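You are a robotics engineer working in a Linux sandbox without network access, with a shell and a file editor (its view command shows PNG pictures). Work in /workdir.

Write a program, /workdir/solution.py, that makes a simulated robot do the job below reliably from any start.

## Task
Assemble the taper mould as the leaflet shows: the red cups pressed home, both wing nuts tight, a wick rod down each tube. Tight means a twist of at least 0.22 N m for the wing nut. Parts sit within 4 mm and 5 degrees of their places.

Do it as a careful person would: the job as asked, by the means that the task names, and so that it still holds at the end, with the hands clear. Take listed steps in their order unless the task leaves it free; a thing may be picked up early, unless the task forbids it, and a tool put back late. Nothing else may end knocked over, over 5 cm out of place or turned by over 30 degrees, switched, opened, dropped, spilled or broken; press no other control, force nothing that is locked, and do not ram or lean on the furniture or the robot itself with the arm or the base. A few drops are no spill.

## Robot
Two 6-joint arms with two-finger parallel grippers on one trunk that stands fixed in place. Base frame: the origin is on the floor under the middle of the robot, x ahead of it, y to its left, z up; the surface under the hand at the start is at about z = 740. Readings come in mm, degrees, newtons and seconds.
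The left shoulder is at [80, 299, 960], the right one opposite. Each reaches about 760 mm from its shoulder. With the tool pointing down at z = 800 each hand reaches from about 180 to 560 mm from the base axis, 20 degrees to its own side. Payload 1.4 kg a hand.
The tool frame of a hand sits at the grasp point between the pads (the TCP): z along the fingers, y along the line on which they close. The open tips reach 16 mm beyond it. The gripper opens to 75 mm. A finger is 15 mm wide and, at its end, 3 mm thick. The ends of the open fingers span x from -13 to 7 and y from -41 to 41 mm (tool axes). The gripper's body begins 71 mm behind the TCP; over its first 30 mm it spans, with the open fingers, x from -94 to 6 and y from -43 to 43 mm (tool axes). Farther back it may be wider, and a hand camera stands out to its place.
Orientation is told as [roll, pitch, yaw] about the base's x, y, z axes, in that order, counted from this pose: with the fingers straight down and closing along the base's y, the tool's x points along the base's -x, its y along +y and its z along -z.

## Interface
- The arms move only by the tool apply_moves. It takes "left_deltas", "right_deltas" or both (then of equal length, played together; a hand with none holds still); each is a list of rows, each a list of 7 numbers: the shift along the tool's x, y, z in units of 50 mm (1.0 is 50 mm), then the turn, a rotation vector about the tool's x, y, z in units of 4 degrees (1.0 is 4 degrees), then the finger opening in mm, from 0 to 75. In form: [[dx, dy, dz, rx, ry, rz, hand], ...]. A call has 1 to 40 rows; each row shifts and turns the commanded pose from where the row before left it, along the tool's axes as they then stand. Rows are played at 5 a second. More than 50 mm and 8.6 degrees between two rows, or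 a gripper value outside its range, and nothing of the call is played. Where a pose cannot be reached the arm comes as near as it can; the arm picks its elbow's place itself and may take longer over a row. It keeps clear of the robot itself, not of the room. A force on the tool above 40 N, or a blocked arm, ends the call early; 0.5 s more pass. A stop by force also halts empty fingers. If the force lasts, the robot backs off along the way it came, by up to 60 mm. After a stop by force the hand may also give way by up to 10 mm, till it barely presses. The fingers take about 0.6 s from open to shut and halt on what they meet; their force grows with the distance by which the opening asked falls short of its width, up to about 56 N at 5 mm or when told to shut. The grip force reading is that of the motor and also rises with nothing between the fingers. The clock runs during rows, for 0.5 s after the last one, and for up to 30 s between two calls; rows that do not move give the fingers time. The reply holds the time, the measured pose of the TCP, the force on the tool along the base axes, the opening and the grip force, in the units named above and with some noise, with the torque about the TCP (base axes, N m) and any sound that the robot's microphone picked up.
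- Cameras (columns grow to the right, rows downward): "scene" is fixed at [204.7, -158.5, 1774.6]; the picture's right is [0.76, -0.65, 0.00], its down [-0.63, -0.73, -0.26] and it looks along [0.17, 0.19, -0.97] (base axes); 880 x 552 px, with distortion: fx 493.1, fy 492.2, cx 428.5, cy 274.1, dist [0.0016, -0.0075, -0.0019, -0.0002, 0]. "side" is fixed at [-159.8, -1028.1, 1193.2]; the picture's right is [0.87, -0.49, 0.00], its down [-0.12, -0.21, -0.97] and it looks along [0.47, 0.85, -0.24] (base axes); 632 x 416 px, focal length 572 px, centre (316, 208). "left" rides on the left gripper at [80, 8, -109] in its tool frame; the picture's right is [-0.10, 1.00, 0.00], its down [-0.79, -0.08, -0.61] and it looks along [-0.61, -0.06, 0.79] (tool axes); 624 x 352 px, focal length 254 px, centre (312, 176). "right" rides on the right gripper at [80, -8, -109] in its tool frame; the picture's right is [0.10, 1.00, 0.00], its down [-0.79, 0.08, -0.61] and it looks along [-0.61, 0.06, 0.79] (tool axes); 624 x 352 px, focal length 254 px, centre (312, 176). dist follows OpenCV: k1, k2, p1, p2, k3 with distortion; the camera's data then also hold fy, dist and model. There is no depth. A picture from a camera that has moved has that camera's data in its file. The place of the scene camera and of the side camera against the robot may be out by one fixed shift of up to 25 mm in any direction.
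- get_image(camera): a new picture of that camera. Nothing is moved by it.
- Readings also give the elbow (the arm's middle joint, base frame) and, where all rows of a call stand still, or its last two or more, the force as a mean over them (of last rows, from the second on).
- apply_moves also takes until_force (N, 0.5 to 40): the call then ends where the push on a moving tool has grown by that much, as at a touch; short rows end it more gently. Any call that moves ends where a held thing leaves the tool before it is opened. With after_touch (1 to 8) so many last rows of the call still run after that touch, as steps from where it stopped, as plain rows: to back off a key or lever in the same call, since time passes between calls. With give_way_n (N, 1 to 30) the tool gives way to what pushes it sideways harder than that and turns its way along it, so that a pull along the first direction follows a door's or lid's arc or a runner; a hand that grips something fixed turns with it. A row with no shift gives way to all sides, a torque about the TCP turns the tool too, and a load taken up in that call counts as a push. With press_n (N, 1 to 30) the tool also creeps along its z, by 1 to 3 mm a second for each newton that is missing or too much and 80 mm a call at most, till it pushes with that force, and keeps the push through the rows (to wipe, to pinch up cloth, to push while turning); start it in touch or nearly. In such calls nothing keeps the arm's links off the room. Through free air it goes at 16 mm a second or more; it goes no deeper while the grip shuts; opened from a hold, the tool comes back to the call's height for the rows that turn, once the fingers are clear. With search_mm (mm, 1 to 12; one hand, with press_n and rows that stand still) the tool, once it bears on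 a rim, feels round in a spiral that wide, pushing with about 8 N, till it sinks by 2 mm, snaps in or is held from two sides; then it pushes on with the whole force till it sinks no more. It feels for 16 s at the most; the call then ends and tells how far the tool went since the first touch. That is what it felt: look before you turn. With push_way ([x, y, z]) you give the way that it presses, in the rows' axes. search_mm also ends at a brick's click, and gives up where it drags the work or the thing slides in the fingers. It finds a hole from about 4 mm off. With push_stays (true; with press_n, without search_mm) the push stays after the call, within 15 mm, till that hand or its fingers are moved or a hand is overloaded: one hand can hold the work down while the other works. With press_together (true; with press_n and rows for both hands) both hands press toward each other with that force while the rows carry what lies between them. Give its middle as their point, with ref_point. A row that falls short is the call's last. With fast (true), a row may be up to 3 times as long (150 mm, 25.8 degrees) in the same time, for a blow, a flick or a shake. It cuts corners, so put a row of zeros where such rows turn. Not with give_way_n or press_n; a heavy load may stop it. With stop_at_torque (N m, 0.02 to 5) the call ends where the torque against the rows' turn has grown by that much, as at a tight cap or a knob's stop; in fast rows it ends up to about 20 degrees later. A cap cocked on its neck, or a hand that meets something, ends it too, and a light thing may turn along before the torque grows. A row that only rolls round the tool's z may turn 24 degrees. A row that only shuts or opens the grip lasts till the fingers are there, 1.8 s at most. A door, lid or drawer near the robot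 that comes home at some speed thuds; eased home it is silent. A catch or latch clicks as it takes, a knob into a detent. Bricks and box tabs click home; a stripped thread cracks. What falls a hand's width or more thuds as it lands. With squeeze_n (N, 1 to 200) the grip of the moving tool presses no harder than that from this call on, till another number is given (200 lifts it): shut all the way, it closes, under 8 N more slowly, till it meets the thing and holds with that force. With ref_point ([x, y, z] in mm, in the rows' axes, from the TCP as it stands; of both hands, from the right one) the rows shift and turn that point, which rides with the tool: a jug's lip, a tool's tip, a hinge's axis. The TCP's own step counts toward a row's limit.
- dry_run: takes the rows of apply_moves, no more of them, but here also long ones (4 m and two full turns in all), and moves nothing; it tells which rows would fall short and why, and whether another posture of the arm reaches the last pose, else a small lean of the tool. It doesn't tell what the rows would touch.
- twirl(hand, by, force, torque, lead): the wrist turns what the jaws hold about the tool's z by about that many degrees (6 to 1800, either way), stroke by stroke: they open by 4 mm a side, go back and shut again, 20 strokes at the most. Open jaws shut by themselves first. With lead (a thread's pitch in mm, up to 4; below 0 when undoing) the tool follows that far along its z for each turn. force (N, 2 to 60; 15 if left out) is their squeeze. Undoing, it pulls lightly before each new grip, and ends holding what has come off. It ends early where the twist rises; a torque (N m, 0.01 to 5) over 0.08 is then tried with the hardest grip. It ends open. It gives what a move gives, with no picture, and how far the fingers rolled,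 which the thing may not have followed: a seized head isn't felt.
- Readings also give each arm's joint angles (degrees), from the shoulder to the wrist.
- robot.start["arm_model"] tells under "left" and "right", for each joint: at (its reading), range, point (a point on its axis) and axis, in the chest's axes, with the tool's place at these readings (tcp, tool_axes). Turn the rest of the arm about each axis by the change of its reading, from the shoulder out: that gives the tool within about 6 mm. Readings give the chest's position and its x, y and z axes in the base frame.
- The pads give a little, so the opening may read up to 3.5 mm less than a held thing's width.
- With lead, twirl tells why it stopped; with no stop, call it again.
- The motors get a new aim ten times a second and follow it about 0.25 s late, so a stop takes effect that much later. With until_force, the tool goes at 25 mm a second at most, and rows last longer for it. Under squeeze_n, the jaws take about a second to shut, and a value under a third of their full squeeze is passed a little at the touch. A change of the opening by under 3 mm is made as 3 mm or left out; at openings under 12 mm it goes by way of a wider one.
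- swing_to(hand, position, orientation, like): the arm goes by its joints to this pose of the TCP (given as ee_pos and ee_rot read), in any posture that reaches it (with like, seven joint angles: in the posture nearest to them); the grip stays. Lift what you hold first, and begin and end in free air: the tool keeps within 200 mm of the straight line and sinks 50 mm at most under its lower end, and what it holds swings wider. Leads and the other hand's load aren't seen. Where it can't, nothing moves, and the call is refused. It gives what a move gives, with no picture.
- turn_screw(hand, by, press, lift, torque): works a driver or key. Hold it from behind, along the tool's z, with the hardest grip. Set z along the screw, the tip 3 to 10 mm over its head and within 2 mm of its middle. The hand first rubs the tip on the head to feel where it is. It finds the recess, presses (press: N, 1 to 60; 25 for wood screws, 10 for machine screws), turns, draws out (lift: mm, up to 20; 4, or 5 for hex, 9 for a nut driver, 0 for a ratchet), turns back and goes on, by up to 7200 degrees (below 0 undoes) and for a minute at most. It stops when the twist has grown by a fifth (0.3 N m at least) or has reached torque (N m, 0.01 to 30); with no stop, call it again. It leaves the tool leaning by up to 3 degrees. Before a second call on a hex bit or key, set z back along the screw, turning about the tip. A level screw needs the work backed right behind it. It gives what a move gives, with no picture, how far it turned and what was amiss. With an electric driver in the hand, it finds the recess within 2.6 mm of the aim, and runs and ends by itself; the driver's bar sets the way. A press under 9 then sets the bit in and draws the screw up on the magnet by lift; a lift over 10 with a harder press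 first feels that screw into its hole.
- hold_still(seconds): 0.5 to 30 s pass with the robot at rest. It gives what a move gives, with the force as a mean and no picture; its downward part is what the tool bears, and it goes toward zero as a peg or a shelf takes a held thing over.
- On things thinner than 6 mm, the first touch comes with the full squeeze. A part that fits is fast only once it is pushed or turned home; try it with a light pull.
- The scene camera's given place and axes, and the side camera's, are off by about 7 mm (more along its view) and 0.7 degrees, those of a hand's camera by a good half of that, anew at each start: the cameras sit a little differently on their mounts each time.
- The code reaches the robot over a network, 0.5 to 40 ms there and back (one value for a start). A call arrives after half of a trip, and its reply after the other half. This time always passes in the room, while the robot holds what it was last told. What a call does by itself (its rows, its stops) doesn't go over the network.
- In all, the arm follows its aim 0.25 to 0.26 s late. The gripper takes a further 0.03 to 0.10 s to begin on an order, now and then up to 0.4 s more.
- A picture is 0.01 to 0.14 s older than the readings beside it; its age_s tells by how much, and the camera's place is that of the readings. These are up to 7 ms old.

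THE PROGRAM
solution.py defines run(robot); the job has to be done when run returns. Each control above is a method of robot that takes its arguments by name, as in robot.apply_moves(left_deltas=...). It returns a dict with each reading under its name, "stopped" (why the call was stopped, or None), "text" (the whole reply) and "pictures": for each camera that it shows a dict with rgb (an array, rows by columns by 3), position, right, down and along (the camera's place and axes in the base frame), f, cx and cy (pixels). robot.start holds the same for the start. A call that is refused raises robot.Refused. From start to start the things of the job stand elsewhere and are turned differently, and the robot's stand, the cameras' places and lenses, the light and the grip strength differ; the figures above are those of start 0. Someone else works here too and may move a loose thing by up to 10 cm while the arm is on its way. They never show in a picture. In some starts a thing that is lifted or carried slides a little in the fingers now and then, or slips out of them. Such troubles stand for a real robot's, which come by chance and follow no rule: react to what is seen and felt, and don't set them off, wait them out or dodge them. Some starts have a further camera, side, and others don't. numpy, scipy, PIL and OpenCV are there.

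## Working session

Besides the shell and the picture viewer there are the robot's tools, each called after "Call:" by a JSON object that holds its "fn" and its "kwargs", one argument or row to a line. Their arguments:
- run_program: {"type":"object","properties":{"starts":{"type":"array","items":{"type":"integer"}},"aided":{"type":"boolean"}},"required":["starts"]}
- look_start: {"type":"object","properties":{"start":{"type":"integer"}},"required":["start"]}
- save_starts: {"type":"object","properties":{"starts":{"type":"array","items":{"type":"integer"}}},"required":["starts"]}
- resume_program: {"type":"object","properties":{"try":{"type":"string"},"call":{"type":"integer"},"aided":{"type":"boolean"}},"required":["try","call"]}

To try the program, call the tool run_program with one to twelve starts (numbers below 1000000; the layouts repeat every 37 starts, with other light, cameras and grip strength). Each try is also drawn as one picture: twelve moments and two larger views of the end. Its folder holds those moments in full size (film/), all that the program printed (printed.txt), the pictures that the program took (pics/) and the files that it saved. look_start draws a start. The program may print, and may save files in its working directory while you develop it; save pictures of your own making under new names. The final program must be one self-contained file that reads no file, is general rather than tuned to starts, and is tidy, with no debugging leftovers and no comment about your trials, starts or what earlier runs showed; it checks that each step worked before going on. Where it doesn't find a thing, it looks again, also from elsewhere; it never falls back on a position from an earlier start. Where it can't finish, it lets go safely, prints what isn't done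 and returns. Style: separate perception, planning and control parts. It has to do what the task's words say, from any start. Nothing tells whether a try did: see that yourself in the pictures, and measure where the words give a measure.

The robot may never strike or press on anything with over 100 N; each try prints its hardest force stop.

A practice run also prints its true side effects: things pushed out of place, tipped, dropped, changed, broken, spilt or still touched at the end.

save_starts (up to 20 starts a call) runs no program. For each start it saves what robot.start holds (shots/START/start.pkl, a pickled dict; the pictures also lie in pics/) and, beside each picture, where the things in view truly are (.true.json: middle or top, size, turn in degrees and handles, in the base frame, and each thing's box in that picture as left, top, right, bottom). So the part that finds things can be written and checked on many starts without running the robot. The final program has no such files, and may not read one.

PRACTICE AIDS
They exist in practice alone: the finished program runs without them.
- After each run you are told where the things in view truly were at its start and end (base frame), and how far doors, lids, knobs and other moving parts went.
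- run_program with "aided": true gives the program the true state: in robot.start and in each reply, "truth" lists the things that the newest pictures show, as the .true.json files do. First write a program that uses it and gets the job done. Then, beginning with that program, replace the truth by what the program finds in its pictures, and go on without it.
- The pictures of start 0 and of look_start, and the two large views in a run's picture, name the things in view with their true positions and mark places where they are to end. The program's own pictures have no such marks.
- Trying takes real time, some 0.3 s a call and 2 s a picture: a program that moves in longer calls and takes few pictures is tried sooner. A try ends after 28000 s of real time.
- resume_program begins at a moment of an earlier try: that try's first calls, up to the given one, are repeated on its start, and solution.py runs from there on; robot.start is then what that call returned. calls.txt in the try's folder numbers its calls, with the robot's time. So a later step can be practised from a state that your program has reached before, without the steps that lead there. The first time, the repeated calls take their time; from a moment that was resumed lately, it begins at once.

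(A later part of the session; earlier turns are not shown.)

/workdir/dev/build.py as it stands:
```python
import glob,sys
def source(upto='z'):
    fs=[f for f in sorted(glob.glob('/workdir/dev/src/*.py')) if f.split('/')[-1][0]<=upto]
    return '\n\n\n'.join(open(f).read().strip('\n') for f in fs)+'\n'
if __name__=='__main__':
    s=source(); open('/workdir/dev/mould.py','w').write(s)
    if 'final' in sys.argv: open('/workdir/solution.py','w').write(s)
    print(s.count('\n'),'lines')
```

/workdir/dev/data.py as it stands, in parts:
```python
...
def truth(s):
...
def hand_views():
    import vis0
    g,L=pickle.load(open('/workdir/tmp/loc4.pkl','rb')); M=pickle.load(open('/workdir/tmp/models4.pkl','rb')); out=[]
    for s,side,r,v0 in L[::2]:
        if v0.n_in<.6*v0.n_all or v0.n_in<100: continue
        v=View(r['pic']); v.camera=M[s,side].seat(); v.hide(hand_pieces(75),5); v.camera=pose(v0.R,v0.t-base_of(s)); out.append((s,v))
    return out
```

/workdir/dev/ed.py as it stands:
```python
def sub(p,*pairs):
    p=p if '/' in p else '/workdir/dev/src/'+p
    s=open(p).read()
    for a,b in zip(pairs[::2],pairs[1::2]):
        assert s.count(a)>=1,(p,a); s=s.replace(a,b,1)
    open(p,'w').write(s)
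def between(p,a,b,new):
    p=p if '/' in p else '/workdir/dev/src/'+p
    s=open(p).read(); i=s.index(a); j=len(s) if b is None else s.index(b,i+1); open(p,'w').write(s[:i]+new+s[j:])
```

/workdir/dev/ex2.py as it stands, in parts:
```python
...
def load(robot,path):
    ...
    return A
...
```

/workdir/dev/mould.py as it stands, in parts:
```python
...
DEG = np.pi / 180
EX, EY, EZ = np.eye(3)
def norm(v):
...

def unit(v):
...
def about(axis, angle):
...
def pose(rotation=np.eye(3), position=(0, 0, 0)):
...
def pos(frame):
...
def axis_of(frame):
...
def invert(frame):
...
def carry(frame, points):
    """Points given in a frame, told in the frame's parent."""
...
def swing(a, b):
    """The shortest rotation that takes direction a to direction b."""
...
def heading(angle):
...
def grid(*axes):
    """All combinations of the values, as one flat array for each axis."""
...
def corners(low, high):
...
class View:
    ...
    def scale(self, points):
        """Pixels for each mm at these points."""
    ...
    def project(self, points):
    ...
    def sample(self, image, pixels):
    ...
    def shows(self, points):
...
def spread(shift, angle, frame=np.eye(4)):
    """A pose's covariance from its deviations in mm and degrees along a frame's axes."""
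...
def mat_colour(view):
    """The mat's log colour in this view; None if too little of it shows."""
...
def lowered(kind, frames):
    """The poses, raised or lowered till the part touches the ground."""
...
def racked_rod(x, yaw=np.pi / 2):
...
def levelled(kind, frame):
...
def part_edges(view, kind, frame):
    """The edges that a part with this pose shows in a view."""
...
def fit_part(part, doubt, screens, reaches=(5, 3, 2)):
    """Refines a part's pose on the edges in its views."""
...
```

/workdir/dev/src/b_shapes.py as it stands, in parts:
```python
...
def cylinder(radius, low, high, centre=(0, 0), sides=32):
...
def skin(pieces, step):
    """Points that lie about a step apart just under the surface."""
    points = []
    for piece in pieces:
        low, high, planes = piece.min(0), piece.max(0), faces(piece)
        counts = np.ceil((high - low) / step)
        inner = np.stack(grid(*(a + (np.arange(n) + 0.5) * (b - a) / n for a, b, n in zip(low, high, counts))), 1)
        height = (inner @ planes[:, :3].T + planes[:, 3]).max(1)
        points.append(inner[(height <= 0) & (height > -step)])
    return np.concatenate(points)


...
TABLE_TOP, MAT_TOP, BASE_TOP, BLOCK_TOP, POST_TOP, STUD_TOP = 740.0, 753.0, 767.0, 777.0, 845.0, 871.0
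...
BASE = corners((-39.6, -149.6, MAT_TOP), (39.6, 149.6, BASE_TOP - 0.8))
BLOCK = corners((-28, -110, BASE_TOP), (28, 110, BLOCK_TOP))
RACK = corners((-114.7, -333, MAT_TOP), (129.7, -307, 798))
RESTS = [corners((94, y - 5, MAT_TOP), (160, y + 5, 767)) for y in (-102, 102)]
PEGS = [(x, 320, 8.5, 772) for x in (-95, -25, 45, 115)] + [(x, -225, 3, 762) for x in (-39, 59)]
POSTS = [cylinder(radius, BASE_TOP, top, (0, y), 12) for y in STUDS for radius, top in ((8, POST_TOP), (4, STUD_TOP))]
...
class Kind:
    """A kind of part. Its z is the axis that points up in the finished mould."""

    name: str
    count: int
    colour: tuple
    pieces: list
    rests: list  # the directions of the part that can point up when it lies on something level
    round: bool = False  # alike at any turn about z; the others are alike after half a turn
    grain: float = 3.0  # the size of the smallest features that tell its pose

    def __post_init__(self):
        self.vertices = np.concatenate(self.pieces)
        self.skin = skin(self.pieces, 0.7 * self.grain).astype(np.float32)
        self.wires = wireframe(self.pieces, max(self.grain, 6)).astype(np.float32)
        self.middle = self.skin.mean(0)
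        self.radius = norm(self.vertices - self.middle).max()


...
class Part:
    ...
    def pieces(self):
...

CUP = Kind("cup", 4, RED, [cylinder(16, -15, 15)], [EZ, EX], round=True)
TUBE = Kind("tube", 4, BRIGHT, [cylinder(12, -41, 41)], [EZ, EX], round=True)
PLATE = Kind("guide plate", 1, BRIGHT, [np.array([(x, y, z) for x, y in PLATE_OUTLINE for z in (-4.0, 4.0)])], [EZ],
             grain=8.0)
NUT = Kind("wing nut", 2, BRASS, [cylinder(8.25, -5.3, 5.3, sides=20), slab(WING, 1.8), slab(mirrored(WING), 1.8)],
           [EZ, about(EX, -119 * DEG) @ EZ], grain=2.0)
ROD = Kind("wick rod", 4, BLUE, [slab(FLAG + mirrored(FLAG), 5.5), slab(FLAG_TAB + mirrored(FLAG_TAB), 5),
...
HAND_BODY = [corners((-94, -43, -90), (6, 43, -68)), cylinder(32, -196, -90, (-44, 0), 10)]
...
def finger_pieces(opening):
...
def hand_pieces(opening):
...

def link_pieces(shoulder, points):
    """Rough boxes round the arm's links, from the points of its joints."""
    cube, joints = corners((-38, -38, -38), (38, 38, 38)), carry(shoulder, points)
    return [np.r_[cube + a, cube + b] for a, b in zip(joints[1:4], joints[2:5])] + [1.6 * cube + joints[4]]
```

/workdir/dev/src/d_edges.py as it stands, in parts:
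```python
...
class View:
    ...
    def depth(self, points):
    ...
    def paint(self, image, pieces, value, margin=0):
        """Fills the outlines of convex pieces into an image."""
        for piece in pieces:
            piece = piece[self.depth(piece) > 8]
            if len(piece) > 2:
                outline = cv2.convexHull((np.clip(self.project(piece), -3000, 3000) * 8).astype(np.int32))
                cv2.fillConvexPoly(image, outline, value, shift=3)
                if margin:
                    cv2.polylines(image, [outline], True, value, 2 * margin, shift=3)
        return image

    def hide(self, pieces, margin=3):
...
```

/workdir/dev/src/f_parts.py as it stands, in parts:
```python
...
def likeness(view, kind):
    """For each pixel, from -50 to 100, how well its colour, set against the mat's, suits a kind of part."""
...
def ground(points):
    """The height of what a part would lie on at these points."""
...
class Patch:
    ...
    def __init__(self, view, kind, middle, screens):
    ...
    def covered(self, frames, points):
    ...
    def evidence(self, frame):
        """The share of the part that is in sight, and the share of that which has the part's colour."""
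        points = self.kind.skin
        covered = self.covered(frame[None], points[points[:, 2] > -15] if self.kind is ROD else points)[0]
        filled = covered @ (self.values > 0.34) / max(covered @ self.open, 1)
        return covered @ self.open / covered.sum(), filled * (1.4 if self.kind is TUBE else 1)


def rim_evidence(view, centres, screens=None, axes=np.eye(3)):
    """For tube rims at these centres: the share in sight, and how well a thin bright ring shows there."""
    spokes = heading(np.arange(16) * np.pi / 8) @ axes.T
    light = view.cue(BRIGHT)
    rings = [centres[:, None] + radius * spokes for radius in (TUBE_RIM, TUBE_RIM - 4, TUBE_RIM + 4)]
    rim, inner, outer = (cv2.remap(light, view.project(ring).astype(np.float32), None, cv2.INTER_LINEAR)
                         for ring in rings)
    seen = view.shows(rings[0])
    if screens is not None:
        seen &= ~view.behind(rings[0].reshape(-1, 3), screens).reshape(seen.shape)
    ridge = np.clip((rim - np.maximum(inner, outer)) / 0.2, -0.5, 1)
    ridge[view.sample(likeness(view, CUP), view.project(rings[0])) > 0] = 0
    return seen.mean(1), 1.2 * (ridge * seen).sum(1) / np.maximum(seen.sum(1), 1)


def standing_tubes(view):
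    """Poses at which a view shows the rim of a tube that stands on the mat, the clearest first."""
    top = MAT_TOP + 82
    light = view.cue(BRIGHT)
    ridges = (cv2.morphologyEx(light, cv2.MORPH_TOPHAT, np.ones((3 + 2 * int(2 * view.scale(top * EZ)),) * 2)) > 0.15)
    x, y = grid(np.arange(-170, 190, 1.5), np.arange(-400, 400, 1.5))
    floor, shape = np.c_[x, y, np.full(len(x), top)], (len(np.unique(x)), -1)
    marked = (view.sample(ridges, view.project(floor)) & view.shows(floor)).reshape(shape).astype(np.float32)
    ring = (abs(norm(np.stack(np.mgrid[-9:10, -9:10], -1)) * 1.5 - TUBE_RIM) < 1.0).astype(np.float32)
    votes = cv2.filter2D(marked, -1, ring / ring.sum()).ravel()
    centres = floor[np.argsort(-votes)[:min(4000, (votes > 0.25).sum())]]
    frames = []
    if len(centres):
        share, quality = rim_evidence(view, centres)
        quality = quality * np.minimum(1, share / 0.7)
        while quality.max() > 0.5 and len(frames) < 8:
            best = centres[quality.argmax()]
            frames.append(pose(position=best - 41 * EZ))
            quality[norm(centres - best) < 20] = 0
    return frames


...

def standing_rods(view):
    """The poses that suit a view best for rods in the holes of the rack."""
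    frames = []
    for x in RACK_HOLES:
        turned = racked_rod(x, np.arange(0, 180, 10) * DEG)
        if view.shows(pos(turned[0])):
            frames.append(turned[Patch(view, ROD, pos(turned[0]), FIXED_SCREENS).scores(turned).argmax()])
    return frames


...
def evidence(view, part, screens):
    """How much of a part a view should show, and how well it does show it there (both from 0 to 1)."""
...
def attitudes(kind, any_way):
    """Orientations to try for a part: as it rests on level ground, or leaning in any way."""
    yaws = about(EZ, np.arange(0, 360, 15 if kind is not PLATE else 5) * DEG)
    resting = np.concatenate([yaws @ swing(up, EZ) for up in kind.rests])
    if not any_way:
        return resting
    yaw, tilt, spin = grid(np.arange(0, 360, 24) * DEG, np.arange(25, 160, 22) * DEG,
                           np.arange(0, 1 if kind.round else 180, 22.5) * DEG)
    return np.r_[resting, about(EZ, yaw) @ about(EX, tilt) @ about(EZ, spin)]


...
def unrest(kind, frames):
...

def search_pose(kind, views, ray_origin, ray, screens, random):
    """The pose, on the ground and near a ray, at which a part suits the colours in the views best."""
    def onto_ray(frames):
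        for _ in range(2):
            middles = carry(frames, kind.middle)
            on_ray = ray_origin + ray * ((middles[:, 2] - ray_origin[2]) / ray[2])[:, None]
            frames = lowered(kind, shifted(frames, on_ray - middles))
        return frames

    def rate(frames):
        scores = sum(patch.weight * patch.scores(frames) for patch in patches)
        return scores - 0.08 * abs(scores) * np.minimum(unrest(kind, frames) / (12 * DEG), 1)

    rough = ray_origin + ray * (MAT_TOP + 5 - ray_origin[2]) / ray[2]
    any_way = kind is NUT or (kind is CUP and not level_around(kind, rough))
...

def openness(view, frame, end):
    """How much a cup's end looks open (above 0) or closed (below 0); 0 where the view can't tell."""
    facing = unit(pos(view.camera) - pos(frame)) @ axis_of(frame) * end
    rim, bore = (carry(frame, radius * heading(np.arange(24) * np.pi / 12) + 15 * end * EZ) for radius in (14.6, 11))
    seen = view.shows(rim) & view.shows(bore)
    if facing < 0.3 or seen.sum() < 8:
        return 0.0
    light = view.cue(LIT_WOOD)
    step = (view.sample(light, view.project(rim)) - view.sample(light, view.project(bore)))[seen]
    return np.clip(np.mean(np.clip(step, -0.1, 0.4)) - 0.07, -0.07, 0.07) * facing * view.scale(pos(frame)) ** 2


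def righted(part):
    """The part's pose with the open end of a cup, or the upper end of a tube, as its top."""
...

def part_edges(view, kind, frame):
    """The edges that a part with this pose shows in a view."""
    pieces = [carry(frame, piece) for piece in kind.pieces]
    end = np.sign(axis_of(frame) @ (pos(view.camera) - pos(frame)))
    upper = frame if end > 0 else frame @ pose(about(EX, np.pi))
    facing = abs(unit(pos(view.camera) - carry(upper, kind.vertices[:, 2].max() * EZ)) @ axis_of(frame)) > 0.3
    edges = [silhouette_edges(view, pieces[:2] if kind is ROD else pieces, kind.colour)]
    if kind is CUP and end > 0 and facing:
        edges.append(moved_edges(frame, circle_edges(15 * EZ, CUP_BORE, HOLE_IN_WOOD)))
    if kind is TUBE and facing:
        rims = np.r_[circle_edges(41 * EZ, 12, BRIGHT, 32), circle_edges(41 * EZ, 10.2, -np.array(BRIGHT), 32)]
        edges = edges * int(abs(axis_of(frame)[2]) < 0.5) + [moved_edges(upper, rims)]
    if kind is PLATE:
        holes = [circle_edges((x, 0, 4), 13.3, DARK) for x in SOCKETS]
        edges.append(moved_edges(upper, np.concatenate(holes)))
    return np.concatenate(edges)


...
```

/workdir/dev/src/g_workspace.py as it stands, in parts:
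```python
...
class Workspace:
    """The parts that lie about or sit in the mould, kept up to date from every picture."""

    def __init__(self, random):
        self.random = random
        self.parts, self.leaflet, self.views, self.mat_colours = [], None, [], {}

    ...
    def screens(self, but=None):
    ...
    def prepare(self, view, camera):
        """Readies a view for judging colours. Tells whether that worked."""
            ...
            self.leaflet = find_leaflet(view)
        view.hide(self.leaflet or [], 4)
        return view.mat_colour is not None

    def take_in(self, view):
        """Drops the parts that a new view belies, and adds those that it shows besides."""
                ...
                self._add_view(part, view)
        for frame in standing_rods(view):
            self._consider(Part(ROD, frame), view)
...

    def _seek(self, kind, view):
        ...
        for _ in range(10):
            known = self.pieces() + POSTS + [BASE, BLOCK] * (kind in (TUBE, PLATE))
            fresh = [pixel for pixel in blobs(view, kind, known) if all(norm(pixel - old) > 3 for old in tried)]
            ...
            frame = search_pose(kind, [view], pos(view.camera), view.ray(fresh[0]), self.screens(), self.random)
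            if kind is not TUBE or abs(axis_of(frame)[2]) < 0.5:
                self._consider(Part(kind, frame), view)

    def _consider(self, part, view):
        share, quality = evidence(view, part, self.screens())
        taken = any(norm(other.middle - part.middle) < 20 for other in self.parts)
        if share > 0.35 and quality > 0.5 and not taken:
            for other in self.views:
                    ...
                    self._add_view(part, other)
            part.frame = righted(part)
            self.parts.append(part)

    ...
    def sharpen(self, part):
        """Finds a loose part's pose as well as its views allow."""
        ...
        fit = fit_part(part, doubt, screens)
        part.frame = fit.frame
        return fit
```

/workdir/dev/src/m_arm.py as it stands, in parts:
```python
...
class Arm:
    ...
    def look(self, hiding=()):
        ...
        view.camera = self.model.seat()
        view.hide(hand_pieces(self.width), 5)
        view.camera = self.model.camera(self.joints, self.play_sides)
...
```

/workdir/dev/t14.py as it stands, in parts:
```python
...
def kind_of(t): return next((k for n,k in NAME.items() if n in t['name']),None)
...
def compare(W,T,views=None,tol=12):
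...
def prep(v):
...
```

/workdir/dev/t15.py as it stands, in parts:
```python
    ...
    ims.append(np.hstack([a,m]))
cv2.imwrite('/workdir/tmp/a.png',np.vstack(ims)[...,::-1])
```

```bash
cd /workdir; python3 - <<'E'
import sys; sys.path.insert(0,'dev')
from ed import *
sub('b_shapes.py','''    grain: float = 3.0  # the size of the smallest features that tell its pose
''','''    grain: float = 3.0  # the size of the smallest features that tell its pose
    coloured: float = 0.94  # the share of its width that shows its colour; a tube's sides mirror the table
''','self.skin = skin(self.pieces, 0.7 * self.grain).astype(np.float32)','''shown = [piece * (self.coloured, self.coloured, 1) for piece in self.pieces]
        self.skin = skin(shown, 0.7 * self.grain).astype(np.float32)''',
'[cylinder(16, -15, 15)], [EZ, EX], round=True)','[cylinder(16, -15, 15)], [EZ, EX, -EZ], round=True)',
'[cylinder(12, -41, 41)], [EZ, EX], round=True)','[cylinder(12, -41, 41)], [EZ, EX], round=True, coloured=0.65)',
'grain=8.0)','grain=8.0, coloured=1.0)','grain=2.0)','grain=2.0, coloured=1.0)')
between('f_parts.py','def openness','def part_edges','''def top_up(part):
    """The part's pose, with the upper end of a tube as its top."""
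    flipped = part.kind is TUBE and axis_of(part.frame)[2] < -0.1
    return part.frame @ pose(about(EX, np.pi * flipped))


''')
sub('f_parts.py','def search_pose','''def mouth_evidence(view, frames):
    """From -1 to 1, how well the end of a cup that faces the camera is dark inside just if it is the open one."""
    facing = (unit(pos(view.camera) - pos(frames)) * axis_of(frames)).sum(-1)
    end = 15 * np.sign(facing)[:, None, None] * axis_of(frames)[:, None]
    rim, bore = (carry(frames, radius * heading(np.arange(16) * np.pi / 8)) + end for radius in (14.6, 10.5))
    seen = view.shows(rim) & view.shows(bore) & (view.sample(likeness(view, CUP), view.project(bore)) > 0)
    rim, bore = (np.log(view.sample(view.rgb, view.project(ring))[..., 0] + 12.0) for ring in (rim, bore))
    hollow = np.clip((np.clip(rim - bore, -0.2, 0.3) * seen).sum(1) / (seen.sum(1) + 2) / 0.15, 0, 1)
    return np.where(facing > 0, 1.5 * hollow - 0.5, -hollow) * np.clip((abs(facing) - 0.15) / 0.3, 0, 1)


def search_pose''',
'''        scores = sum(patch.weight * patch.scores(frames) for patch in patches)
''','''        scores = sum(patch.weight * patch.scores(frames) for patch in patches)
        if kind is CUP:
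            scores = scores + sum(15 * patch.weight * mouth_evidence(patch.view, frames) for patch in patches)
''',
'''for up in kind.rests])
    if not any_way''','''for up in kind.rests[kind is TUBE:]])
    if not any_way''','filled * (1.4 if self.kind is TUBE else 1)','filled',
'''def standing_rods(view):''','''def resting_plate():
    return pose(about(EZ, np.pi / 2), np.concatenate(RESTS).mean(0) * (1, 0, 0) + (RESTS[0][:, 2].max() + 4) * EZ)


def standing_rods(view):''')
sub('g_workspace.py','part.frame = righted(part)','part.frame = top_up(part)','part.frame = righted(part)','part.frame = top_up(part)',
'''        for frame in standing_rods(view):''','''        self._consider(Part(PLATE, resting_plate()), view)
        for frame in standing_rods(view):''',
'''            if kind is not TUBE or abs(axis_of(frame)[2]) < 0.5:
                self._consider(Part(kind, frame), view)''','''            self._consider(Part(kind, frame), view)''',
'''        share, quality = evidence(view, part, self.screens())
        taken = any(norm(other.middle - part.middle) < 20 for other in self.parts)
        if share > 0.35 and quality > 0.5 and not taken:''','''        if any(norm(other.middle - part.middle) < 20 or other.kind is part.kind is PLATE for other in self.parts):
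            return
        share, quality = evidence(view, part, self.screens())
        if share > 0.35 and quality > 0.5:''')
sub('b_shapes.py','RESTS = [corners((94, y - 5, MAT_TOP), (160, y + 5, 767))','RESTS = [corners((94, y - 5, MAT_TOP), (160, y + 5, 767))')
E
python3 dev/build.py; python3 dev/t14.py | cut -c1-250 | grep -v '\]$'
cat > dev/t16.py <<'E'
from t14 import *
HV=hand_views(); SV=pickle.load(open('/workdir/tmp/sv.pkl','rb')); print(len(HV),[s for s,v in HV])
for s in sorted({s for s,v in HV}):
    W=Workspace(np.random.default_rng(0)); v=SV[s][1]; W.prepare(prep(v),'scene'); W.take_in(v); t0=time.time(); vs=[v for s2,v in HV if s2==s][:24]
    for i,v in enumerate(vs):
        if W.prepare(prep(v),'hand'): W.take_in(v)
        out,errs=compare(W,truth(s))
        if out: print(s,i,*out)
    print(s,len(vs),f'{time.time()-t0:.1f}s')
    for p in list(W.parts):
        f=W.sharpen(p); p.f=f
    out,errs=compare(W,truth(s)); print(*out)
    for n,e,a,b,p in errs: print('  ',n,e,f'{a:.0f}/{b} {p.f.found}/{p.f.sought} sc {p.views[0].scale(p.middle):.1f}',np.round(axis_of(p.frame),1) if a>20 else '',end=';')
    print()
E
python3 dev/t16.py
```

```text
1320 lines
2 0.8s [ 213.2 -120.1] miss tube[-13 264 794]/0
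5 1.0s [228.2 104.3] miss cup[-77 -86 768]/0
11 1.1s [233.2  39.7] miss tube[-71 423 752]/90 false tube[-72 418 764]/90 q0.65
13 1.1s [228.2  79.7] miss tube[-192  173  752]/90
26 1.0s [238.2  47.7] miss cup[-72 102 768]/0
27 0.9s [238.2 -16.3] miss wick rod[ -96 -320  810]/1
31 1.3s [233.2 -63.9] false tube[129 109 778]/90 q0.91 false tube[ 114 -141  765]/90 q0.73
33 1.0s [223.2   7.9] miss wing nut[  26 -386  750]/77 false wing nut[  16 -383  761]/91 q0.79
guide plate 36 [0. 0. 0.] [0. 0. 0.] [0. 0. 0.] tilt bad 0
cup 133 [0.4 0.3 0. ] [1.1 0.9 0.2] [4.1 3.2 1.8] tilt bad 1
wick rod 142 [ 0.   0.3 -0. ] [0.  0.5 0. ] [0. 1. 0.] tilt bad 0
wing nut 68 [-0.2  0.6  1. ] [1.1 1.3 2.1] [ 4.8  7.2 10.3] tilt bad 7
tube 130 [ 0.1 -0.1  0.1] [1.  0.9 0.6] [5.5 5.2 5.1] tilt bad 0
134 [0, 0, 0, 0, 0, 0, 0, 0, 0, 0, 0, 0, 0, 0, 0, 0, 0, 0, 0, 0, 0, 0, 0, 0, 0, 0, 0, 0, 0, 0, 0, 0, 0, 0, 0, 1, 1, 1, 1, 1, 1, 1, 1, 1, 1, 1, 1, 1, 1, 1, 1, 1, 1, 1, 1, 1, 1, 1, 1, 1, 1, 1, 1, 1, 1, 1, 1, 1, 2, 2, 2, 2, 2, 2, 2, 2, 2, 2, 2, 2, 2, 2, 2, 2, 2, 2, 2, 2, 2, 2, 2, 2, 2, 2, 2, 2, 2, 2, 3, 3, 3, 3, 3, 3, 3, 3, 3, 3, 3, 3, 3, 3, 3, 3, 3, 3, 3, 3, 3, 3, 3, 3, 3, 3, 3, 3, 3, 3, 3, 3, 3, 3, 3, 3]
0 15 false tube[-99 128 794]/0 q0.58
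0 16 false tube[-99 128 794]/0 q0.58
0 17 false tube[-99 128 794]/0 q0.58
0 18 false tube[-99 128 794]/0 q0.58
0 19 false tube[-99 128 794]/0 q0.58
0 20 false tube[-99 128 794]/0 q0.58
0 21 miss tube[ -2 335 794]/0 false tube[-99 128 794]/0 q0.58
0 22 miss tube[ -2 335 794]/0 false tube[-99 128 794]/0 q0.58
0 23 miss tube[ -2 335 794]/0 miss tube[ 46 241 794]/0 false tube[-99 128 794]/0 q0.58
0 24 6.3s
miss tube[ -2 335 794]/0 miss tube[ 46 241 794]/0 false tube[-98 127 793]/0 q0.66
   tube [0.1 0.1 0.5] 0/0 157/158 sc 1.3 ;   wick rod [0.7 0.  0.8] 2/1 94/101 sc 1.5 ;   tube [ 0.1 -0.   0.5] 0/0 187/187 sc 1.5 ;   wick rod [-1.   1.4  0.4] 1/1 51/52 sc 0.7 ;   wick rod [-0.1  0.3  0.2] 1/1 112/112 sc 1.2 ;   wick rod [ 0.2 -0.6  0.3] 0/1 78/79 sc 1.0 ;   guide plate [ 0.6  0.3 -0.1] 0/0 431/551 sc 0.9 ;   cup [0.1 0.5 0.1] 90/90 173/212 sc 1.1 [ 0.1 -1.  -0. ];   cup [-0.   1.1  0. ] 0/0 164/233 sc 1.2 ;   cup [ 0.1 -0.  -0.1] 0/0 151/202 sc 1.2 ;   cup [ 1.3 -0.3  0.1] 90/90 135/183 sc 0.8 [-1.  0.  0.];   wing nut [0.2 0.1 0.1] 118/119 114/120 sc 1.1 [-0.6 -0.6 -0.5];   wing nut [-0.5  0.1  0.7] 118/119 97/129 sc 1.2 [-0.7 -0.5 -0.5];
1 0 false tube[-247 -270  752]/90 q0.95 false tube[-250 -240  752]/90 q0.76
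1 1 false tube[-247 -270  752]/90 q0.98
1 2 false tube[-247 -270  752]/90 q0.98 false tube[-94  54 765]/90 q0.75
1 3 false tube[-247 -270  752]/90 q0.98
1 4 false tube[-247 -270  752]/90 q0.98
1 5 false tube[-247 -270  752]/90 q0.98
1 6 false tube[-247 -270  752]/90 q0.98
1 7 false tube[-247 -270  752]/90 q0.98 false tube[ 107 -153  765]/90 q0.55
1 8 false tube[-247 -270  752]/90 q0.98 false tube[ 107 -153  765]/90 q0.55
1 9 false tube[-247 -270  752]/90 q0.98 false tube[ 107 -153  765]/90 q0.55
1 10 false tube[-247 -270  752]/90 q0.98 false tube[ 107 -153  765]/90 q0.55 false tube[-84  47 765]/90 q0.75 false tube[-71   0 765]/90 q0.55
1 11 false tube[-247 -270  752]/90 q0.98 false tube[ 107 -153  765]/90 q0.55
1 12 false tube[-247 -270  752]/90 q0.98 false tube[ 107 -153  765]/90 q0.55
1 13 false tube[-247 -270  752]/90 q0.98 false tube[ 107 -153  765]/90 q0.55
1 14 false tube[-247 -270  752]/90 q0.98 false tube[ 107 -153  765]/90 q0.55
1 15 false tube[ 107 -153  765]/90 q0.55
1 16 false tube[ 107 -153  765]/90 q0.55
1 17 false tube[ 107 -153  765]/90 q0.55
1 18 false tube[ 107 -153  765]/90 q0.55
1 19 false tube[ 107 -153  765]/90 q0.55
1 20 false tube[ 107 -153  765]/90 q0.55
1 21 false tube[ 107 -153  765]/90 q0.55
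1 22 false tube[ 107 -153  765]/90 q0.55
1 23 false tube[ 107 -153  765]/90 q0.55 false tube[-255  220  752]/90 q1.00 false tube[-251  175  752]/90 q0.96
1 24 10.0s
false tube[ 112 -130  778]/90 q0.65 false tube[-258  244  752]/90 q0.97 false tube[-262  185  752]/90 q0.97
   tube [0.1 0.2 0.2] 0/0 191/192 sc 1.4 ;   wick rod [-0.2  0.5  0.7] 1/1 95/98 sc 1.6 ;   tube [0.  0.2 0.1] 0/0 154/168 sc 1.0 ;   wick rod [-0.7  1.1  0.4] 1/1 125/125 sc 1.3 ;   tube [0.2 0.2 0.2] 0/0 188/188 sc 1.3 ;   wick rod [-0.6  0.9  0.3] 0/1 104/105 sc 1.0 ;   tube [0.2 0.1 0.3] 0/0 191/192 sc 1.3 ;   wick rod [-0.9  0.7  0.3] 2/1 77/77 sc 0.9 ;   guide plate [ 0.5 -0.2 -0. ] 0/0 453/565 sc 1.0 ;   cup [0.1 0.2 0.1] 0/0 173/230 sc 1.2 ;   cup [1.3 0.3 0. ] 0/0 146/174 sc 0.8 ;   cup [-0.   0.1  0. ] 0/0 160/207 sc 0.9 ;   cup [-0.1  0.4 -0.1] 0/0 148/215 sc 1.1 ;   wing nut [-0.  -0.5 -0.2] 118/119 71/75 sc 0.7 [-0.2  0.9 -0.5];   wing nut [-0.7  0.7  1. ] 121/119 77/100 sc 0.9 [-0.8 -0.4 -0.5];
2 0 miss tube[-13 264 794]/0
2 8 miss tube[160 339 794]/0
2 13 miss wing nut[  13 -395  748]/95
2 14 miss cup[-63 369 768]/0 miss wing nut[  13 -395  748]/95
2 15 miss cup[-63 369 768]/0 miss wing nut[  13 -395  748]/95
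2 16 miss cup[-63 369 768]/0
2 17 miss tube[ 64 259 794]/0 miss tube[160 339 794]/0
2 18 miss tube[ 64 259 794]/0 miss tube[160 339 794]/0
2 19 miss tube[ 64 259 794]/0 miss tube[160 339 794]/0
2 20 miss tube[ 64 259 794]/0 miss tube[160 339 794]/0
2 21 miss tube[ 64 259 794]/0 miss tube[160 339 794]/0
2 24 7.2s

   tube [ 0.2 -0.   4.6] 90/90 100/296 sc 1.1 [-1.   0.1 -0. ];   wick rod [1.2 1.2 0.3] 1/1 105/105 sc 1.4 ;   tube [0.5 0.1 0.1] 0/0 152/169 sc 0.8 ;   wick rod [-0.3  1.2 -0.2] 1/1 110/111 sc 1.7 ;   tube [ 0.3 -0.   0.4] 0/0 171/192 sc 1.0 ;   wick rod [-0.1  0.8  0.5] 1/1 121/122 sc 1.3 ;   tube [0.6 0.2 0.1] 0/0 175/192 sc 0.8 ;   wick rod [-0.5 -0.3  0.3] 2/1 49/50 sc 1.0 ;   guide plate [0.4 1.6 0.2] 0/0 331/456 sc 0.9 ;   cup [ 0.1  0.5 -0.2] 0/0 182/217 sc 1.1 ;   cup [ 0.1  0.1 -0.3] 0/0 178/242 sc 1.1 ;   cup [ 0.2 -0.1  0. ] 0/0 147/187 sc 1.2 ;   cup [ 0.5  0.8 -0.1] 0/0 199/221 sc 1.3 ;   wing nut [-0.3  1.6  2.2] 5/95 28/43 sc 1.1 ;   wing nut [-0.5 -0.1 -0. ] 116/119 90/99 sc 1.0 [ 0.9 -0.2 -0.4];
3 0 miss tube[-194  236  752]/90
3 1 miss tube[-194  236  752]/90
3 2 miss wick rod[ -26 -320  810]/1 miss wick rod[  44 -320  810]/1 false wick rod[  40 -500  742]/90 q0.62 false wick rod[ 131 -498  742]/90 q0.73 false wick rod[ -44 -502  742]/90 q0.66 false wick rod[ 225 -504  742]/90 q0.73
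3 3 miss wick rod[ -26 -320  810]/1 miss wick rod[  44 -320  810]/1 false wick rod[  40 -500  742]/90 q0.62 false wick rod[ -44 -502  742]/90 q0.66
3 4 miss wick rod[ -26 -320  810]/1 miss wick rod[  44 -320  810]/1 false wick rod[  40 -500  742]/90 q0.62 false wick rod[ -44 -502  742]/90 q0.66
3 5 miss wick rod[ -26 -320  810]/1 miss wick rod[  44 -320  810]/1 false wick rod[  40 -500  742]/90 q0.62 false wick rod[ -44 -502  742]/90 q0.66
3 6 miss wick rod[ -26 -320  810]/1 miss wick rod[  44 -320  810]/1 false wick rod[  40 -500  742]/90 q0.62 false wick rod[ -44 -502  742]/90 q0.66 false tube[-247  383  752]/90 q0.97
3 7 false tube[-247  383  752]/90 q0.97
3 8 false tube[-247  383  752]/90 q0.97
3 9 false tube[-247  383  752]/90 q0.97
3 10 false tube[-247  383  752]/90 q0.97
3 11 false tube[-247  383  752]/90 q0.97
3 12 false tube[-247  383  752]/90 q0.97
3 13 false tube[-247  383  752]/90 q0.97
3 14 false tube[-247  383  752]/90 q0.97 false tube[-42 153 794]/0 q0.82
3 15 false tube[-247  383  752]/90 q0.97
3 16 false tube[-247  383  752]/90 q0.97
3 17 false tube[-247  383  752]/90 q0.97
3 18 false tube[-247  383  752]/90 q0.97
3 19 false tube[-247  383  752]/90 q1.00 false tube[-256  317  752]/90 q0.92
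3 20 false tube[-247  383  752]/90 q1.00 false tube[-256  317  752]/90 q0.92
3 21 false tube[-247  383  752]/90 q1.00 false tube[-256  317  752]/90 q0.92
3 22 false tube[-247  383  752]/90 q1.00 false tube[-256  317  752]/90 q0.92
3 23 false tube[-247  383  752]/90 q1.00 false tube[-256  317  752]/90 q0.92
3 24 11.3s
miss tube[-194  236  752]/90 false tube[-191  233  764]/90 q0.72 false tube[-246  389  751]/90 q0.99 false tube[-265  317  752]/90 q0.99
   tube [0.2 0.  0.4] 0/0 192/192 sc 1.1 ;   wick rod [-0.4 -0.8  0.2] 1/1 43/44 sc 0.6 ;   tube [-0.   0.5 -0.2] 90/90 123/235 sc 1.1 [ 1. -0. -0.];   wick rod [-0.4 -0.5  0.5] 0/1 64/65 sc 1.4 ;   wick rod [-1.2  1.1  0.5] 1/1 80/82 sc 1.1 ;   tube [ 0.3 -0.1  0.4] 0/0 192/192 sc 1.2 ;   wick rod [-1.7 -0.2  0.4] 3/1 75/77 sc 0.9 ;   guide plate [ 0.5 -0.1 -0. ] 0/0 430/563 sc 0.9 ;   cup [-0.2 -0.1  0.3] 0/0 176/199 sc 0.9 ;   cup [-0.1  0.4  0.2] 0/0 135/163 sc 1.0 ;   cup [ 0.7 -0.1 -0.2] 0/0 181/214 sc 1.0 ;   cup [0.1 0.5 0.2] 90/90 140/165 sc 0.9 [ 0. -1. -0.];   wing nut [-0.1  0.3  0.4] 119/119 81/93 sc 1.0 [-0.5 -0.7 -0.5];   wing nut [0.5 0.2 0. ] 119/119 62/72 sc 0.7 [-0.8 -0.2 -0.5];
```

```bash
cd /workdir; cat > dev/viz.py <<'E'
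from t14 import *
def crop(v,c,parts=(),R=45,out=170,mask=None,text=''):
    p=v.project(np.array(c,float)); k=out/(2*R*v.scale(np.array(c,float)))
    M=np.array([[k,0,out/2-k*p[0]],[0,k,out/2-k*p[1]]])
    src=v.rgb.copy()
    if mask is not None: src[likeness(v,mask)>0]=(255,255,255)
    src[v.free==0]//=2
    im=cv2.warpAffine(src,M,(out,out),flags=cv2.INTER_CUBIC)
    for part in parts:
        e=part_edges(v,part.kind,part.frame); q=v.project(e[:,0])@M[:,:2].T+M[:,2]
        for a in q.round().astype(int):
            if (a>=0).all() and (a<out).all(): im[a[1],a[0]]=(0,255,255)
    cv2.putText(im,text,(2,12),0,.4,(255,255,0)); return im
def sheet(ims,n=7,name='/workdir/tmp/a.png'):
    ims=list(ims)
    while len(ims)%n: ims.append(ims[0]*0)
    cv2.imwrite(name,np.vstack([np.hstack(ims[i:i+n]) for i in range(0,len(ims),n)])[...,::-1])
E
cat > dev/d.py <<'E'
from viz import *
HV=hand_views(); V=lambda s:[prep(v) for s2,v in HV if s2==s]
ims=[]
def add(s,i,c,part=None,**k):
    v=V(s)[i]; v.mat_colour=mat_colour(v); t=f'{s}.{i}'
    if part and v.mat_colour is not None: t+=' %.2f %.2f'%evidence(v,part,FIXED_SCREENS)
    ims.append(crop(v,c,[part] if part else [],text=t,**k))
for s,i,c in((0,21,(-2,335)),(0,23,(46,241)),(0,15,(-99,128)),(2,8,(160,339)),(2,17,(64,259)),(2,17,(160,339)),(3,14,(-42,153))): add(s,i,(*c,835),Part(TUBE,pose(position=(*c,794))))
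for x in(-26,44): add(3,2,(x,-320,857),Part(ROD,racked_rod(x)))
add(2,13,(13,-395,748),R=30);add(2,14,(-63,369,768),Part(CUP,pose(position=(-63,369,768))))
for s,c in((0,(1,413,756)),(0,(198,243,756)),(3,(19,405,756)),(2,(13,-395,748))):
    vs=V(s); idx=sorted([i for i,v in enumerate(vs) if v.shows(np.array(c))],key=lambda i:-vs[i].scale(np.array(c)))[:4]
    for i in idx: add(s,i,c,R=30)
sheet(ims)
E
python3 dev/d.py
```

```text
(no output)
```

View /workdir/tmp/a.png

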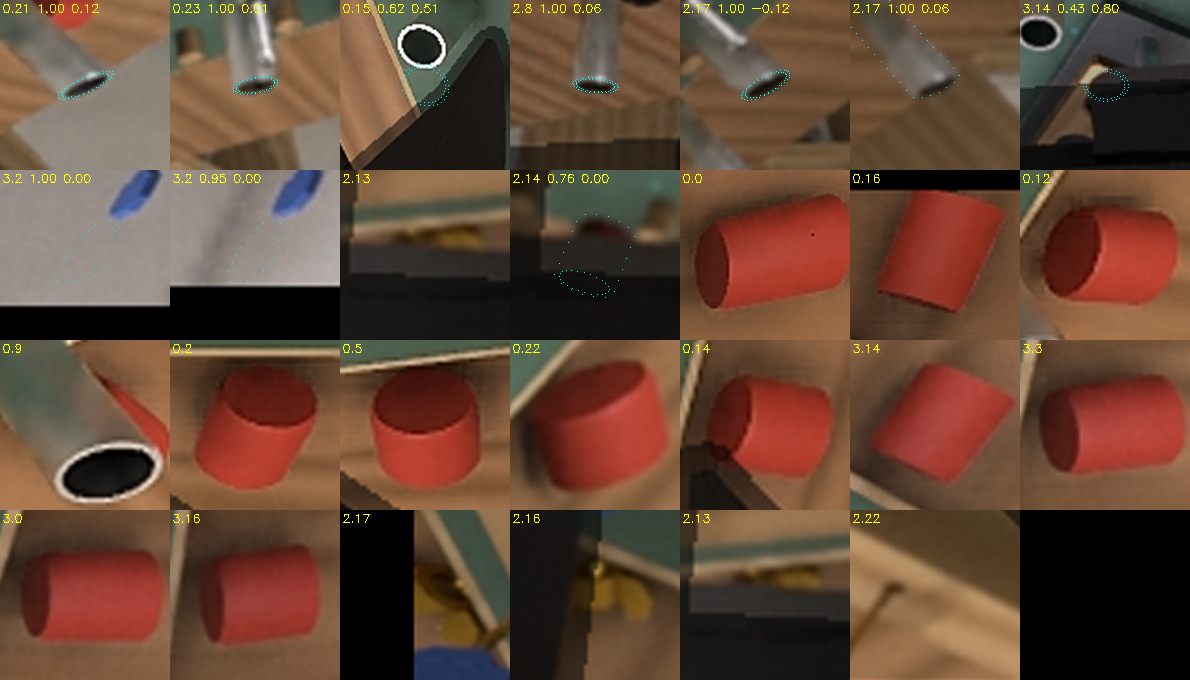

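```bash
cd /workdir; cat > dev/d.py <<'E'
from viz import *
HV=hand_views(); SV=pickle.load(open('/workdir/tmp/sv.pkl','rb'))
R={}
for s,v in HV+SV:
    prep(v); v.mat_colour=mat_colour(v)
    if v.mat_colour is None: continue
    for t in truth(s):
        if kind_of(t) is not CUP or t['tilt'] not in(0,90): continue
        c=t['c']
        if t['tilt']==0: f=pose(position=c); end=1
        else:
            out=np.array([np.sign(c[0]),0,0.]) if abs(c[1])<385 else EY
            f=pose(swing(EZ,out),c); end=-1
        p=Part(CUP,f,[v]); sh,q=evidence(v,p,FIXED_SCREENS)
        if sh<.95 or q<.6: continue
        if end<0:
            g=search_pose(CUP,[v],pos(v.camera),c-pos(v.camera),FIXED_SCREENS,np.random.default_rng(0))
            if abs(axis_of(g)@out)<.8: continue
            p.frame=lowered(CUP,levelled(CUP,g if axis_of(g)@out>0 else g@pose(about(EX,np.pi))))
        f=fit_part(p,spread((2,2,.3),(.2,.2,8)),FIXED_SCREENS).frame
        facing=unit(pos(v.camera)-pos(f))@axis_of(f); e=np.sign(facing)
        if abs(facing)<.3: continue
        L=v.cue((-1,0,0),.6); ring=lambda r:v.sample(L,v.project(carry(f,r*heading(np.arange(16)*np.pi/8)+15*e*EZ)))
        inner=np.r_[ring(4),ring(8),ring(11)]
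        R.setdefault(('scene' if v.distortion is not None or v.focal[0]>400 else 'hand',t['tilt'],e),[]).append((np.ptp(np.percentile(inner,[10,90])),np.median(ring(14.4)-ring(11)),np.median(ring(14.4))-np.median(inner),abs(facing)))
np.set_printoptions(precision=2)
for k,a in R.items(): a=np.array(a); print(k,len(a)); print(np.percentile(a,[0,5,50,95,100],axis=0).T)
E
python3 dev/d.py
```

```text
('hand', 90, np.float64(-1.0)) 31
[[ 0.18  0.18  0.26  0.34  0.37]
 [-0.    0.02  0.11  0.21  0.26]
 [ 0.01  0.01  0.09  0.33  0.36]
 [ 0.3   0.34  0.64  0.83  0.87]]
('hand', 0, np.float64(1.0)) 147
[[0.14 0.23 0.37 0.53 0.6 ]
 [0.08 0.16 0.41 0.56 0.63]
 [0.18 0.24 0.54 0.7  0.82]
 [0.36 0.48 0.75 0.97 1.  ]]
('scene', 0, np.float64(1.0)) 109
[[0.17 0.22 0.33 0.48 0.49]
 [0.14 0.2  0.28 0.4  0.49]
 [0.24 0.27 0.38 0.56 0.69]
 [0.7  0.84 0.95 0.99 1.  ]]
('scene', 90, np.float64(-1.0)) 10
[[0.18 0.19 0.23 0.31 0.34]
 [0.02 0.02 0.05 0.08 0.09]
 [0.01 0.01 0.07 0.12 0.12]
 [0.3  0.31 0.41 0.48 0.49]]
```

```bash
cd /workdir; python3 - <<'E'
import sys; sys.path.insert(0,'dev')
from ed import *
between('f_parts.py','def mouth_evidence','def search_pose','''def hollowness(view, frames):
    """For the end of a cup that faces the camera: how much darker it is inside its rim, and how well it shows.

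    The latter is negative where that end is the one that should be closed.
    """
    facing = (unit(pos(view.camera) - pos(frames)) * axis_of(frames)).sum(-1)
    end = 15 * np.sign(facing)[:, None, None] * axis_of(frames)[:, None]
    rim, bore = (carry(frames, radius * heading(np.arange(16) * np.pi / 8)) + end for radius in (14.3, 11))
    seen = view.shows(rim) & view.shows(bore) & (view.sample(likeness(view, CUP), view.project(bore)) > 0)
    rim, bore = (np.log(view.sample(view.rgb, view.project(ring))[..., 0] + 12.0) for ring in (rim, bore))
    step = (np.clip(rim - bore, -0.2, 0.4) * seen).sum(1) / (seen.sum(1) + 1)
    return step, np.sign(facing) * np.clip((abs(facing) - 0.25) / 0.3, 0, 1) * seen.mean(1)


''')
between('f_parts.py','        if kind is CUP:\n            scores','    rough =','''        for patch in patches * (kind is CUP):
            step, shown = hollowness(patch.view, frames)
            scores += 20 * patch.weight * np.clip(step / 0.25, 0, 1) * np.maximum(shown, 0) * (axis_of(frames)[:, 2] > 0.5)
        middles = carry(frames, kind.middle)
        unlikely = 0.08 * np.minimum(unrest(kind, frames) / (12 * DEG), 1) + 0.01 * (middles[:, 2] - ground(middles))
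        return scores - abs(scores) * unlikely

''')
between('f_parts.py','def top_up','def part_edges','''def top_up(part):
    """The part's pose, with the open end of a cup or the upper end of a tube as its top."""
    votes = axis_of(part.frame)[2] + 0.1
    if part.kind is CUP:
        findings = [(*hollowness(view, part.frame[None]), view.scale(part.middle)) for view in part.views]
        votes = 1e-3 * votes + sum((step[0] - 0.17) * shown[0] * scale ** 2 for step, shown, scale in findings)
    return part.frame @ pose(about(EX, np.pi * (part.kind.round and votes < 0)))


''')
sub('f_parts.py','''        filled = covered @ (self.values > 0.34) / max(covered @ self.open, 1)
        return covered @ self.open / covered.sum(), filled
''','''        inner, outer = (cv2.dilate(covered.reshape(self.side, -1), np.ones((n, n))).ravel() for n in (5, 9))
        filled, spilt = (cells @ (self.values > 0.34) / max(cells @ self.open, 1) for cells in (covered, outer - inner))
        return covered @ self.open / covered.sum(), filled - spilt * (2 if self.kind is TUBE else 0.5)
''','''    seen = view.shows(rings[0])
''','''    seen = view.shows(rings[0]) & view.shows(rings[2]) & (unit(pos(view.camera) - rings[0]) @ axes[:, 2] > 0.5)
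''','quality * np.minimum(1, share / 0.7)','quality * (share > 0.75)')
sub('b_shapes.py','[cylinder(16, -15, 15)], [EZ, EX, -EZ], round=True)','[cylinder(16, -15, 15)], [EZ, EX], round=True)',
'''def link_pieces(''','''PLATFORM = corners((-250, -420, 810), (160, 420, 893))


def link_pieces(''')
sub('g_workspace.py','''    def __init__(self, random):
        self.random = random
''','''    def __init__(self, board, random):
        self.random, self.platform = random, carry(invert(board), PLATFORM)
''','view.hide(self.leaflet or [], 4)','view.hide((self.leaflet or []) + slices(self.platform), 4)',
'''        part.frame = top_up(part)
        doubt =''','''        doubt =''','''        part.frame = fit.frame
''','''        part.frame = fit.frame
        part.frame = top_up(part)
''','known = self.pieces() + POSTS + [BASE, BLOCK] * (kind in (TUBE, PLATE))','known = self.pieces() + POSTS + [BASE, BLOCK] * (kind in (TUBE, PLATE))')
sub('g_workspace.py','slices(self.platform)','[self.platform]')
between('d_edges.py','        for piece in pieces:\n            piece = piece[self.depth','                outline = cv2','''        for piece in pieces:
            depths = self.depth(piece) - 8
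            if depths.min() < 0 < depths.max():
                front, back = grid(np.flatnonzero(depths > 0), np.flatnonzero(depths <= 0))
                share = depths[front] / (depths[front] - depths[back])
                piece = np.r_[piece[depths > 0], piece[front] + share[:, None] * (piece[back] - piece[front])]
            if depths.max() > 0:
''')
sub('d_edges.py','np.clip(self.project(piece), -3000, 3000) * 8','np.clip(self.project(piece), -3e4, 3e4) * 8')
sub('m_arm.py','view.hide(hand_pieces(self.width), 5)','view.hide(finger_pieces(self.width), 5)\n        view.hide(HAND_BODY, 16)')
sub('/workdir/dev/data.py','v.hide(hand_pieces(75),5);','v.hide(hand_pieces(75),5); v.hide(HAND_BODY,16);')
for f in('t14','t15','t16'): 
    s=open(f'/workdir/dev/{f}.py').read().replace('Workspace(np','Workspace(SV[s][1].B,np'); open(f'/workdir/dev/{f}.py','w').write(s)
sub('/workdir/dev/t16.py',"if out: print(s,i,*out)","if out!=last: print(s,i,*out)\n        last=out","for s in sorted(","last=0\nfor s in sorted(","print(len(HV),[s for s,v in HV])","",'[:24]','','    for n,e,a,b,p in errs: print','    for n,e,a,b,p in errs:\n      if a>20: print')
E
python3 dev/build.py; python3 dev/t14.py | cut -c1-250 | grep -v '\]$'; python3 dev/t16.py
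```

```text
1338 lines
2 1.1s [ 213.2 -120.1] miss tube[-13 264 794]/0
3 1.0s [228.2  -0.1] miss tube[-89 170 794]/0
4 0.9s [233.2  40. ] miss tube[ 30 347 794]/0
5 0.9s [228.2 104.3] miss cup[-77 -86 768]/0
11 1.3s [233.2  39.7] miss wing nut[-119 -379  757]/153 false wing nut[-122 -389  750]/0 q0.66
13 1.3s [228.2  79.7] miss tube[-192  173  752]/90
21 1.0s [193.2  40. ] miss tube[-108   73  794]/0
26 1.0s [238.2  47.7] miss cup[-72 102 768]/0
27 0.9s [238.2 -16.3] miss wick rod[ -96 -320  810]/1
31 1.2s [233.2 -63.9] miss tube[156 298 794]/0 false tube[ 114 -141  765]/90 q0.73
34 1.1s [208.2 -23.7] miss tube[  7 373 794]/0
guide plate 36 [0. 0. 0.] [0. 0. 0.] [0. 0. 0.] tilt bad 0
cup 133 [0.2 0.1 0. ] [0.9 0.7 0.1] [2.4 2.9 0.9] tilt bad 0
wick rod 142 [ 0.   0.3 -0. ] [0.  0.5 0. ] [0. 1. 0.] tilt bad 0
wing nut 68 [0.  0.4 0.5] [1.2 1.2 1.1] [4.1 4.8 4.1] tilt bad 6
tube 122 [ 0.  -0.1  0. ] [1.1 0.9 0. ] [5.3 4.7 0. ] tilt bad 0
0 0
0 35 12.1s

   cup [0.  0.4 0.2] 90/90 156/193 sc 1.1 [-0.1  1.   0. ];   cup [ 1.3 -0.3  0.1] 90/90 135/183 sc 0.8 [ 1. -0. -0.];   wing nut [ 0.3  0.  -0.3] 119/119 132/138 sc 1.2 [-0.6 -0.6 -0.5];   wing nut [0.1 0.1 0.1] 118/119 103/123 sc 1.2 [-0.7 -0.5 -0.5];
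1 2 false tube[-95  54 765]/90 q0.76
1 3
1 10 false tube[-83  45 765]/90 q0.57
1 11
1 33 13.0s

   wing nut [ 0.1 -0.5 -0.3] 120/119 110/113 sc 0.9 [-0.2  0.8 -0.5];   wing nut [ 0.3  0.3 -0.5] 118/119 106/121 sc 1.3 [-0.8 -0.4 -0.5];
2 0 miss tube[-13 264 794]/0
2 1
2 30 10.1s

   tube [-0.   0.1  3.6] 90/90 116/296 sc 1.1 [-1.   0.1 -0. ];   wing nut [ 0.2  0.2 -1. ] 111/95 36/59 sc 1.1 [ 0.5 -0.8 -0.4];   wing nut [-0.5  0.1  0.2] 118/119 97/113 sc 1.1 [ 0.9 -0.2 -0.5];
3 0 miss tube[-194  236  752]/90
3 2 miss wick rod[ -26 -320  810]/1 miss wick rod[  44 -320  810]/1 false wick rod[  40 -500  742]/90 q0.55 false wick rod[ 131 -498  742]/90 q0.65 false wick rod[ -44 -502  742]/90 q0.57 false wick rod[ 225 -504  742]/90 q0.65
3 3 miss wick rod[ -26 -320  810]/1 miss wick rod[  44 -320  810]/1 false wick rod[  40 -500  742]/90 q0.55 false wick rod[ -44 -502  742]/90 q0.57
3 7
3 15 false tube[-228  421  752]/90 q0.53
3 24 miss tube[-194  236  752]/90 false tube[-228  421  752]/90 q0.53
3 28 false tube[-228  421  752]/90 q0.53
3 33 miss tube[-194  236  752]/90
3 36 18.6s
miss tube[-194  236  752]/90
   tube [-0.2  0.4 -0.4] 90/90 147/236 sc 1.1 [ 1. -0.  0.];   cup [0.  0.5 0.2] 90/90 158/191 sc 0.9 [-0.  1.  0.];   wing nut [ 0.3 -0.1 -0.2] 120/119 106/123 sc 1.2 [-0.5 -0.7 -0.5];   wing nut [ 0.6 -0.7 -0.7] 119/119 55/78 sc 0.8 [-0.8 -0.2 -0.5];
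```

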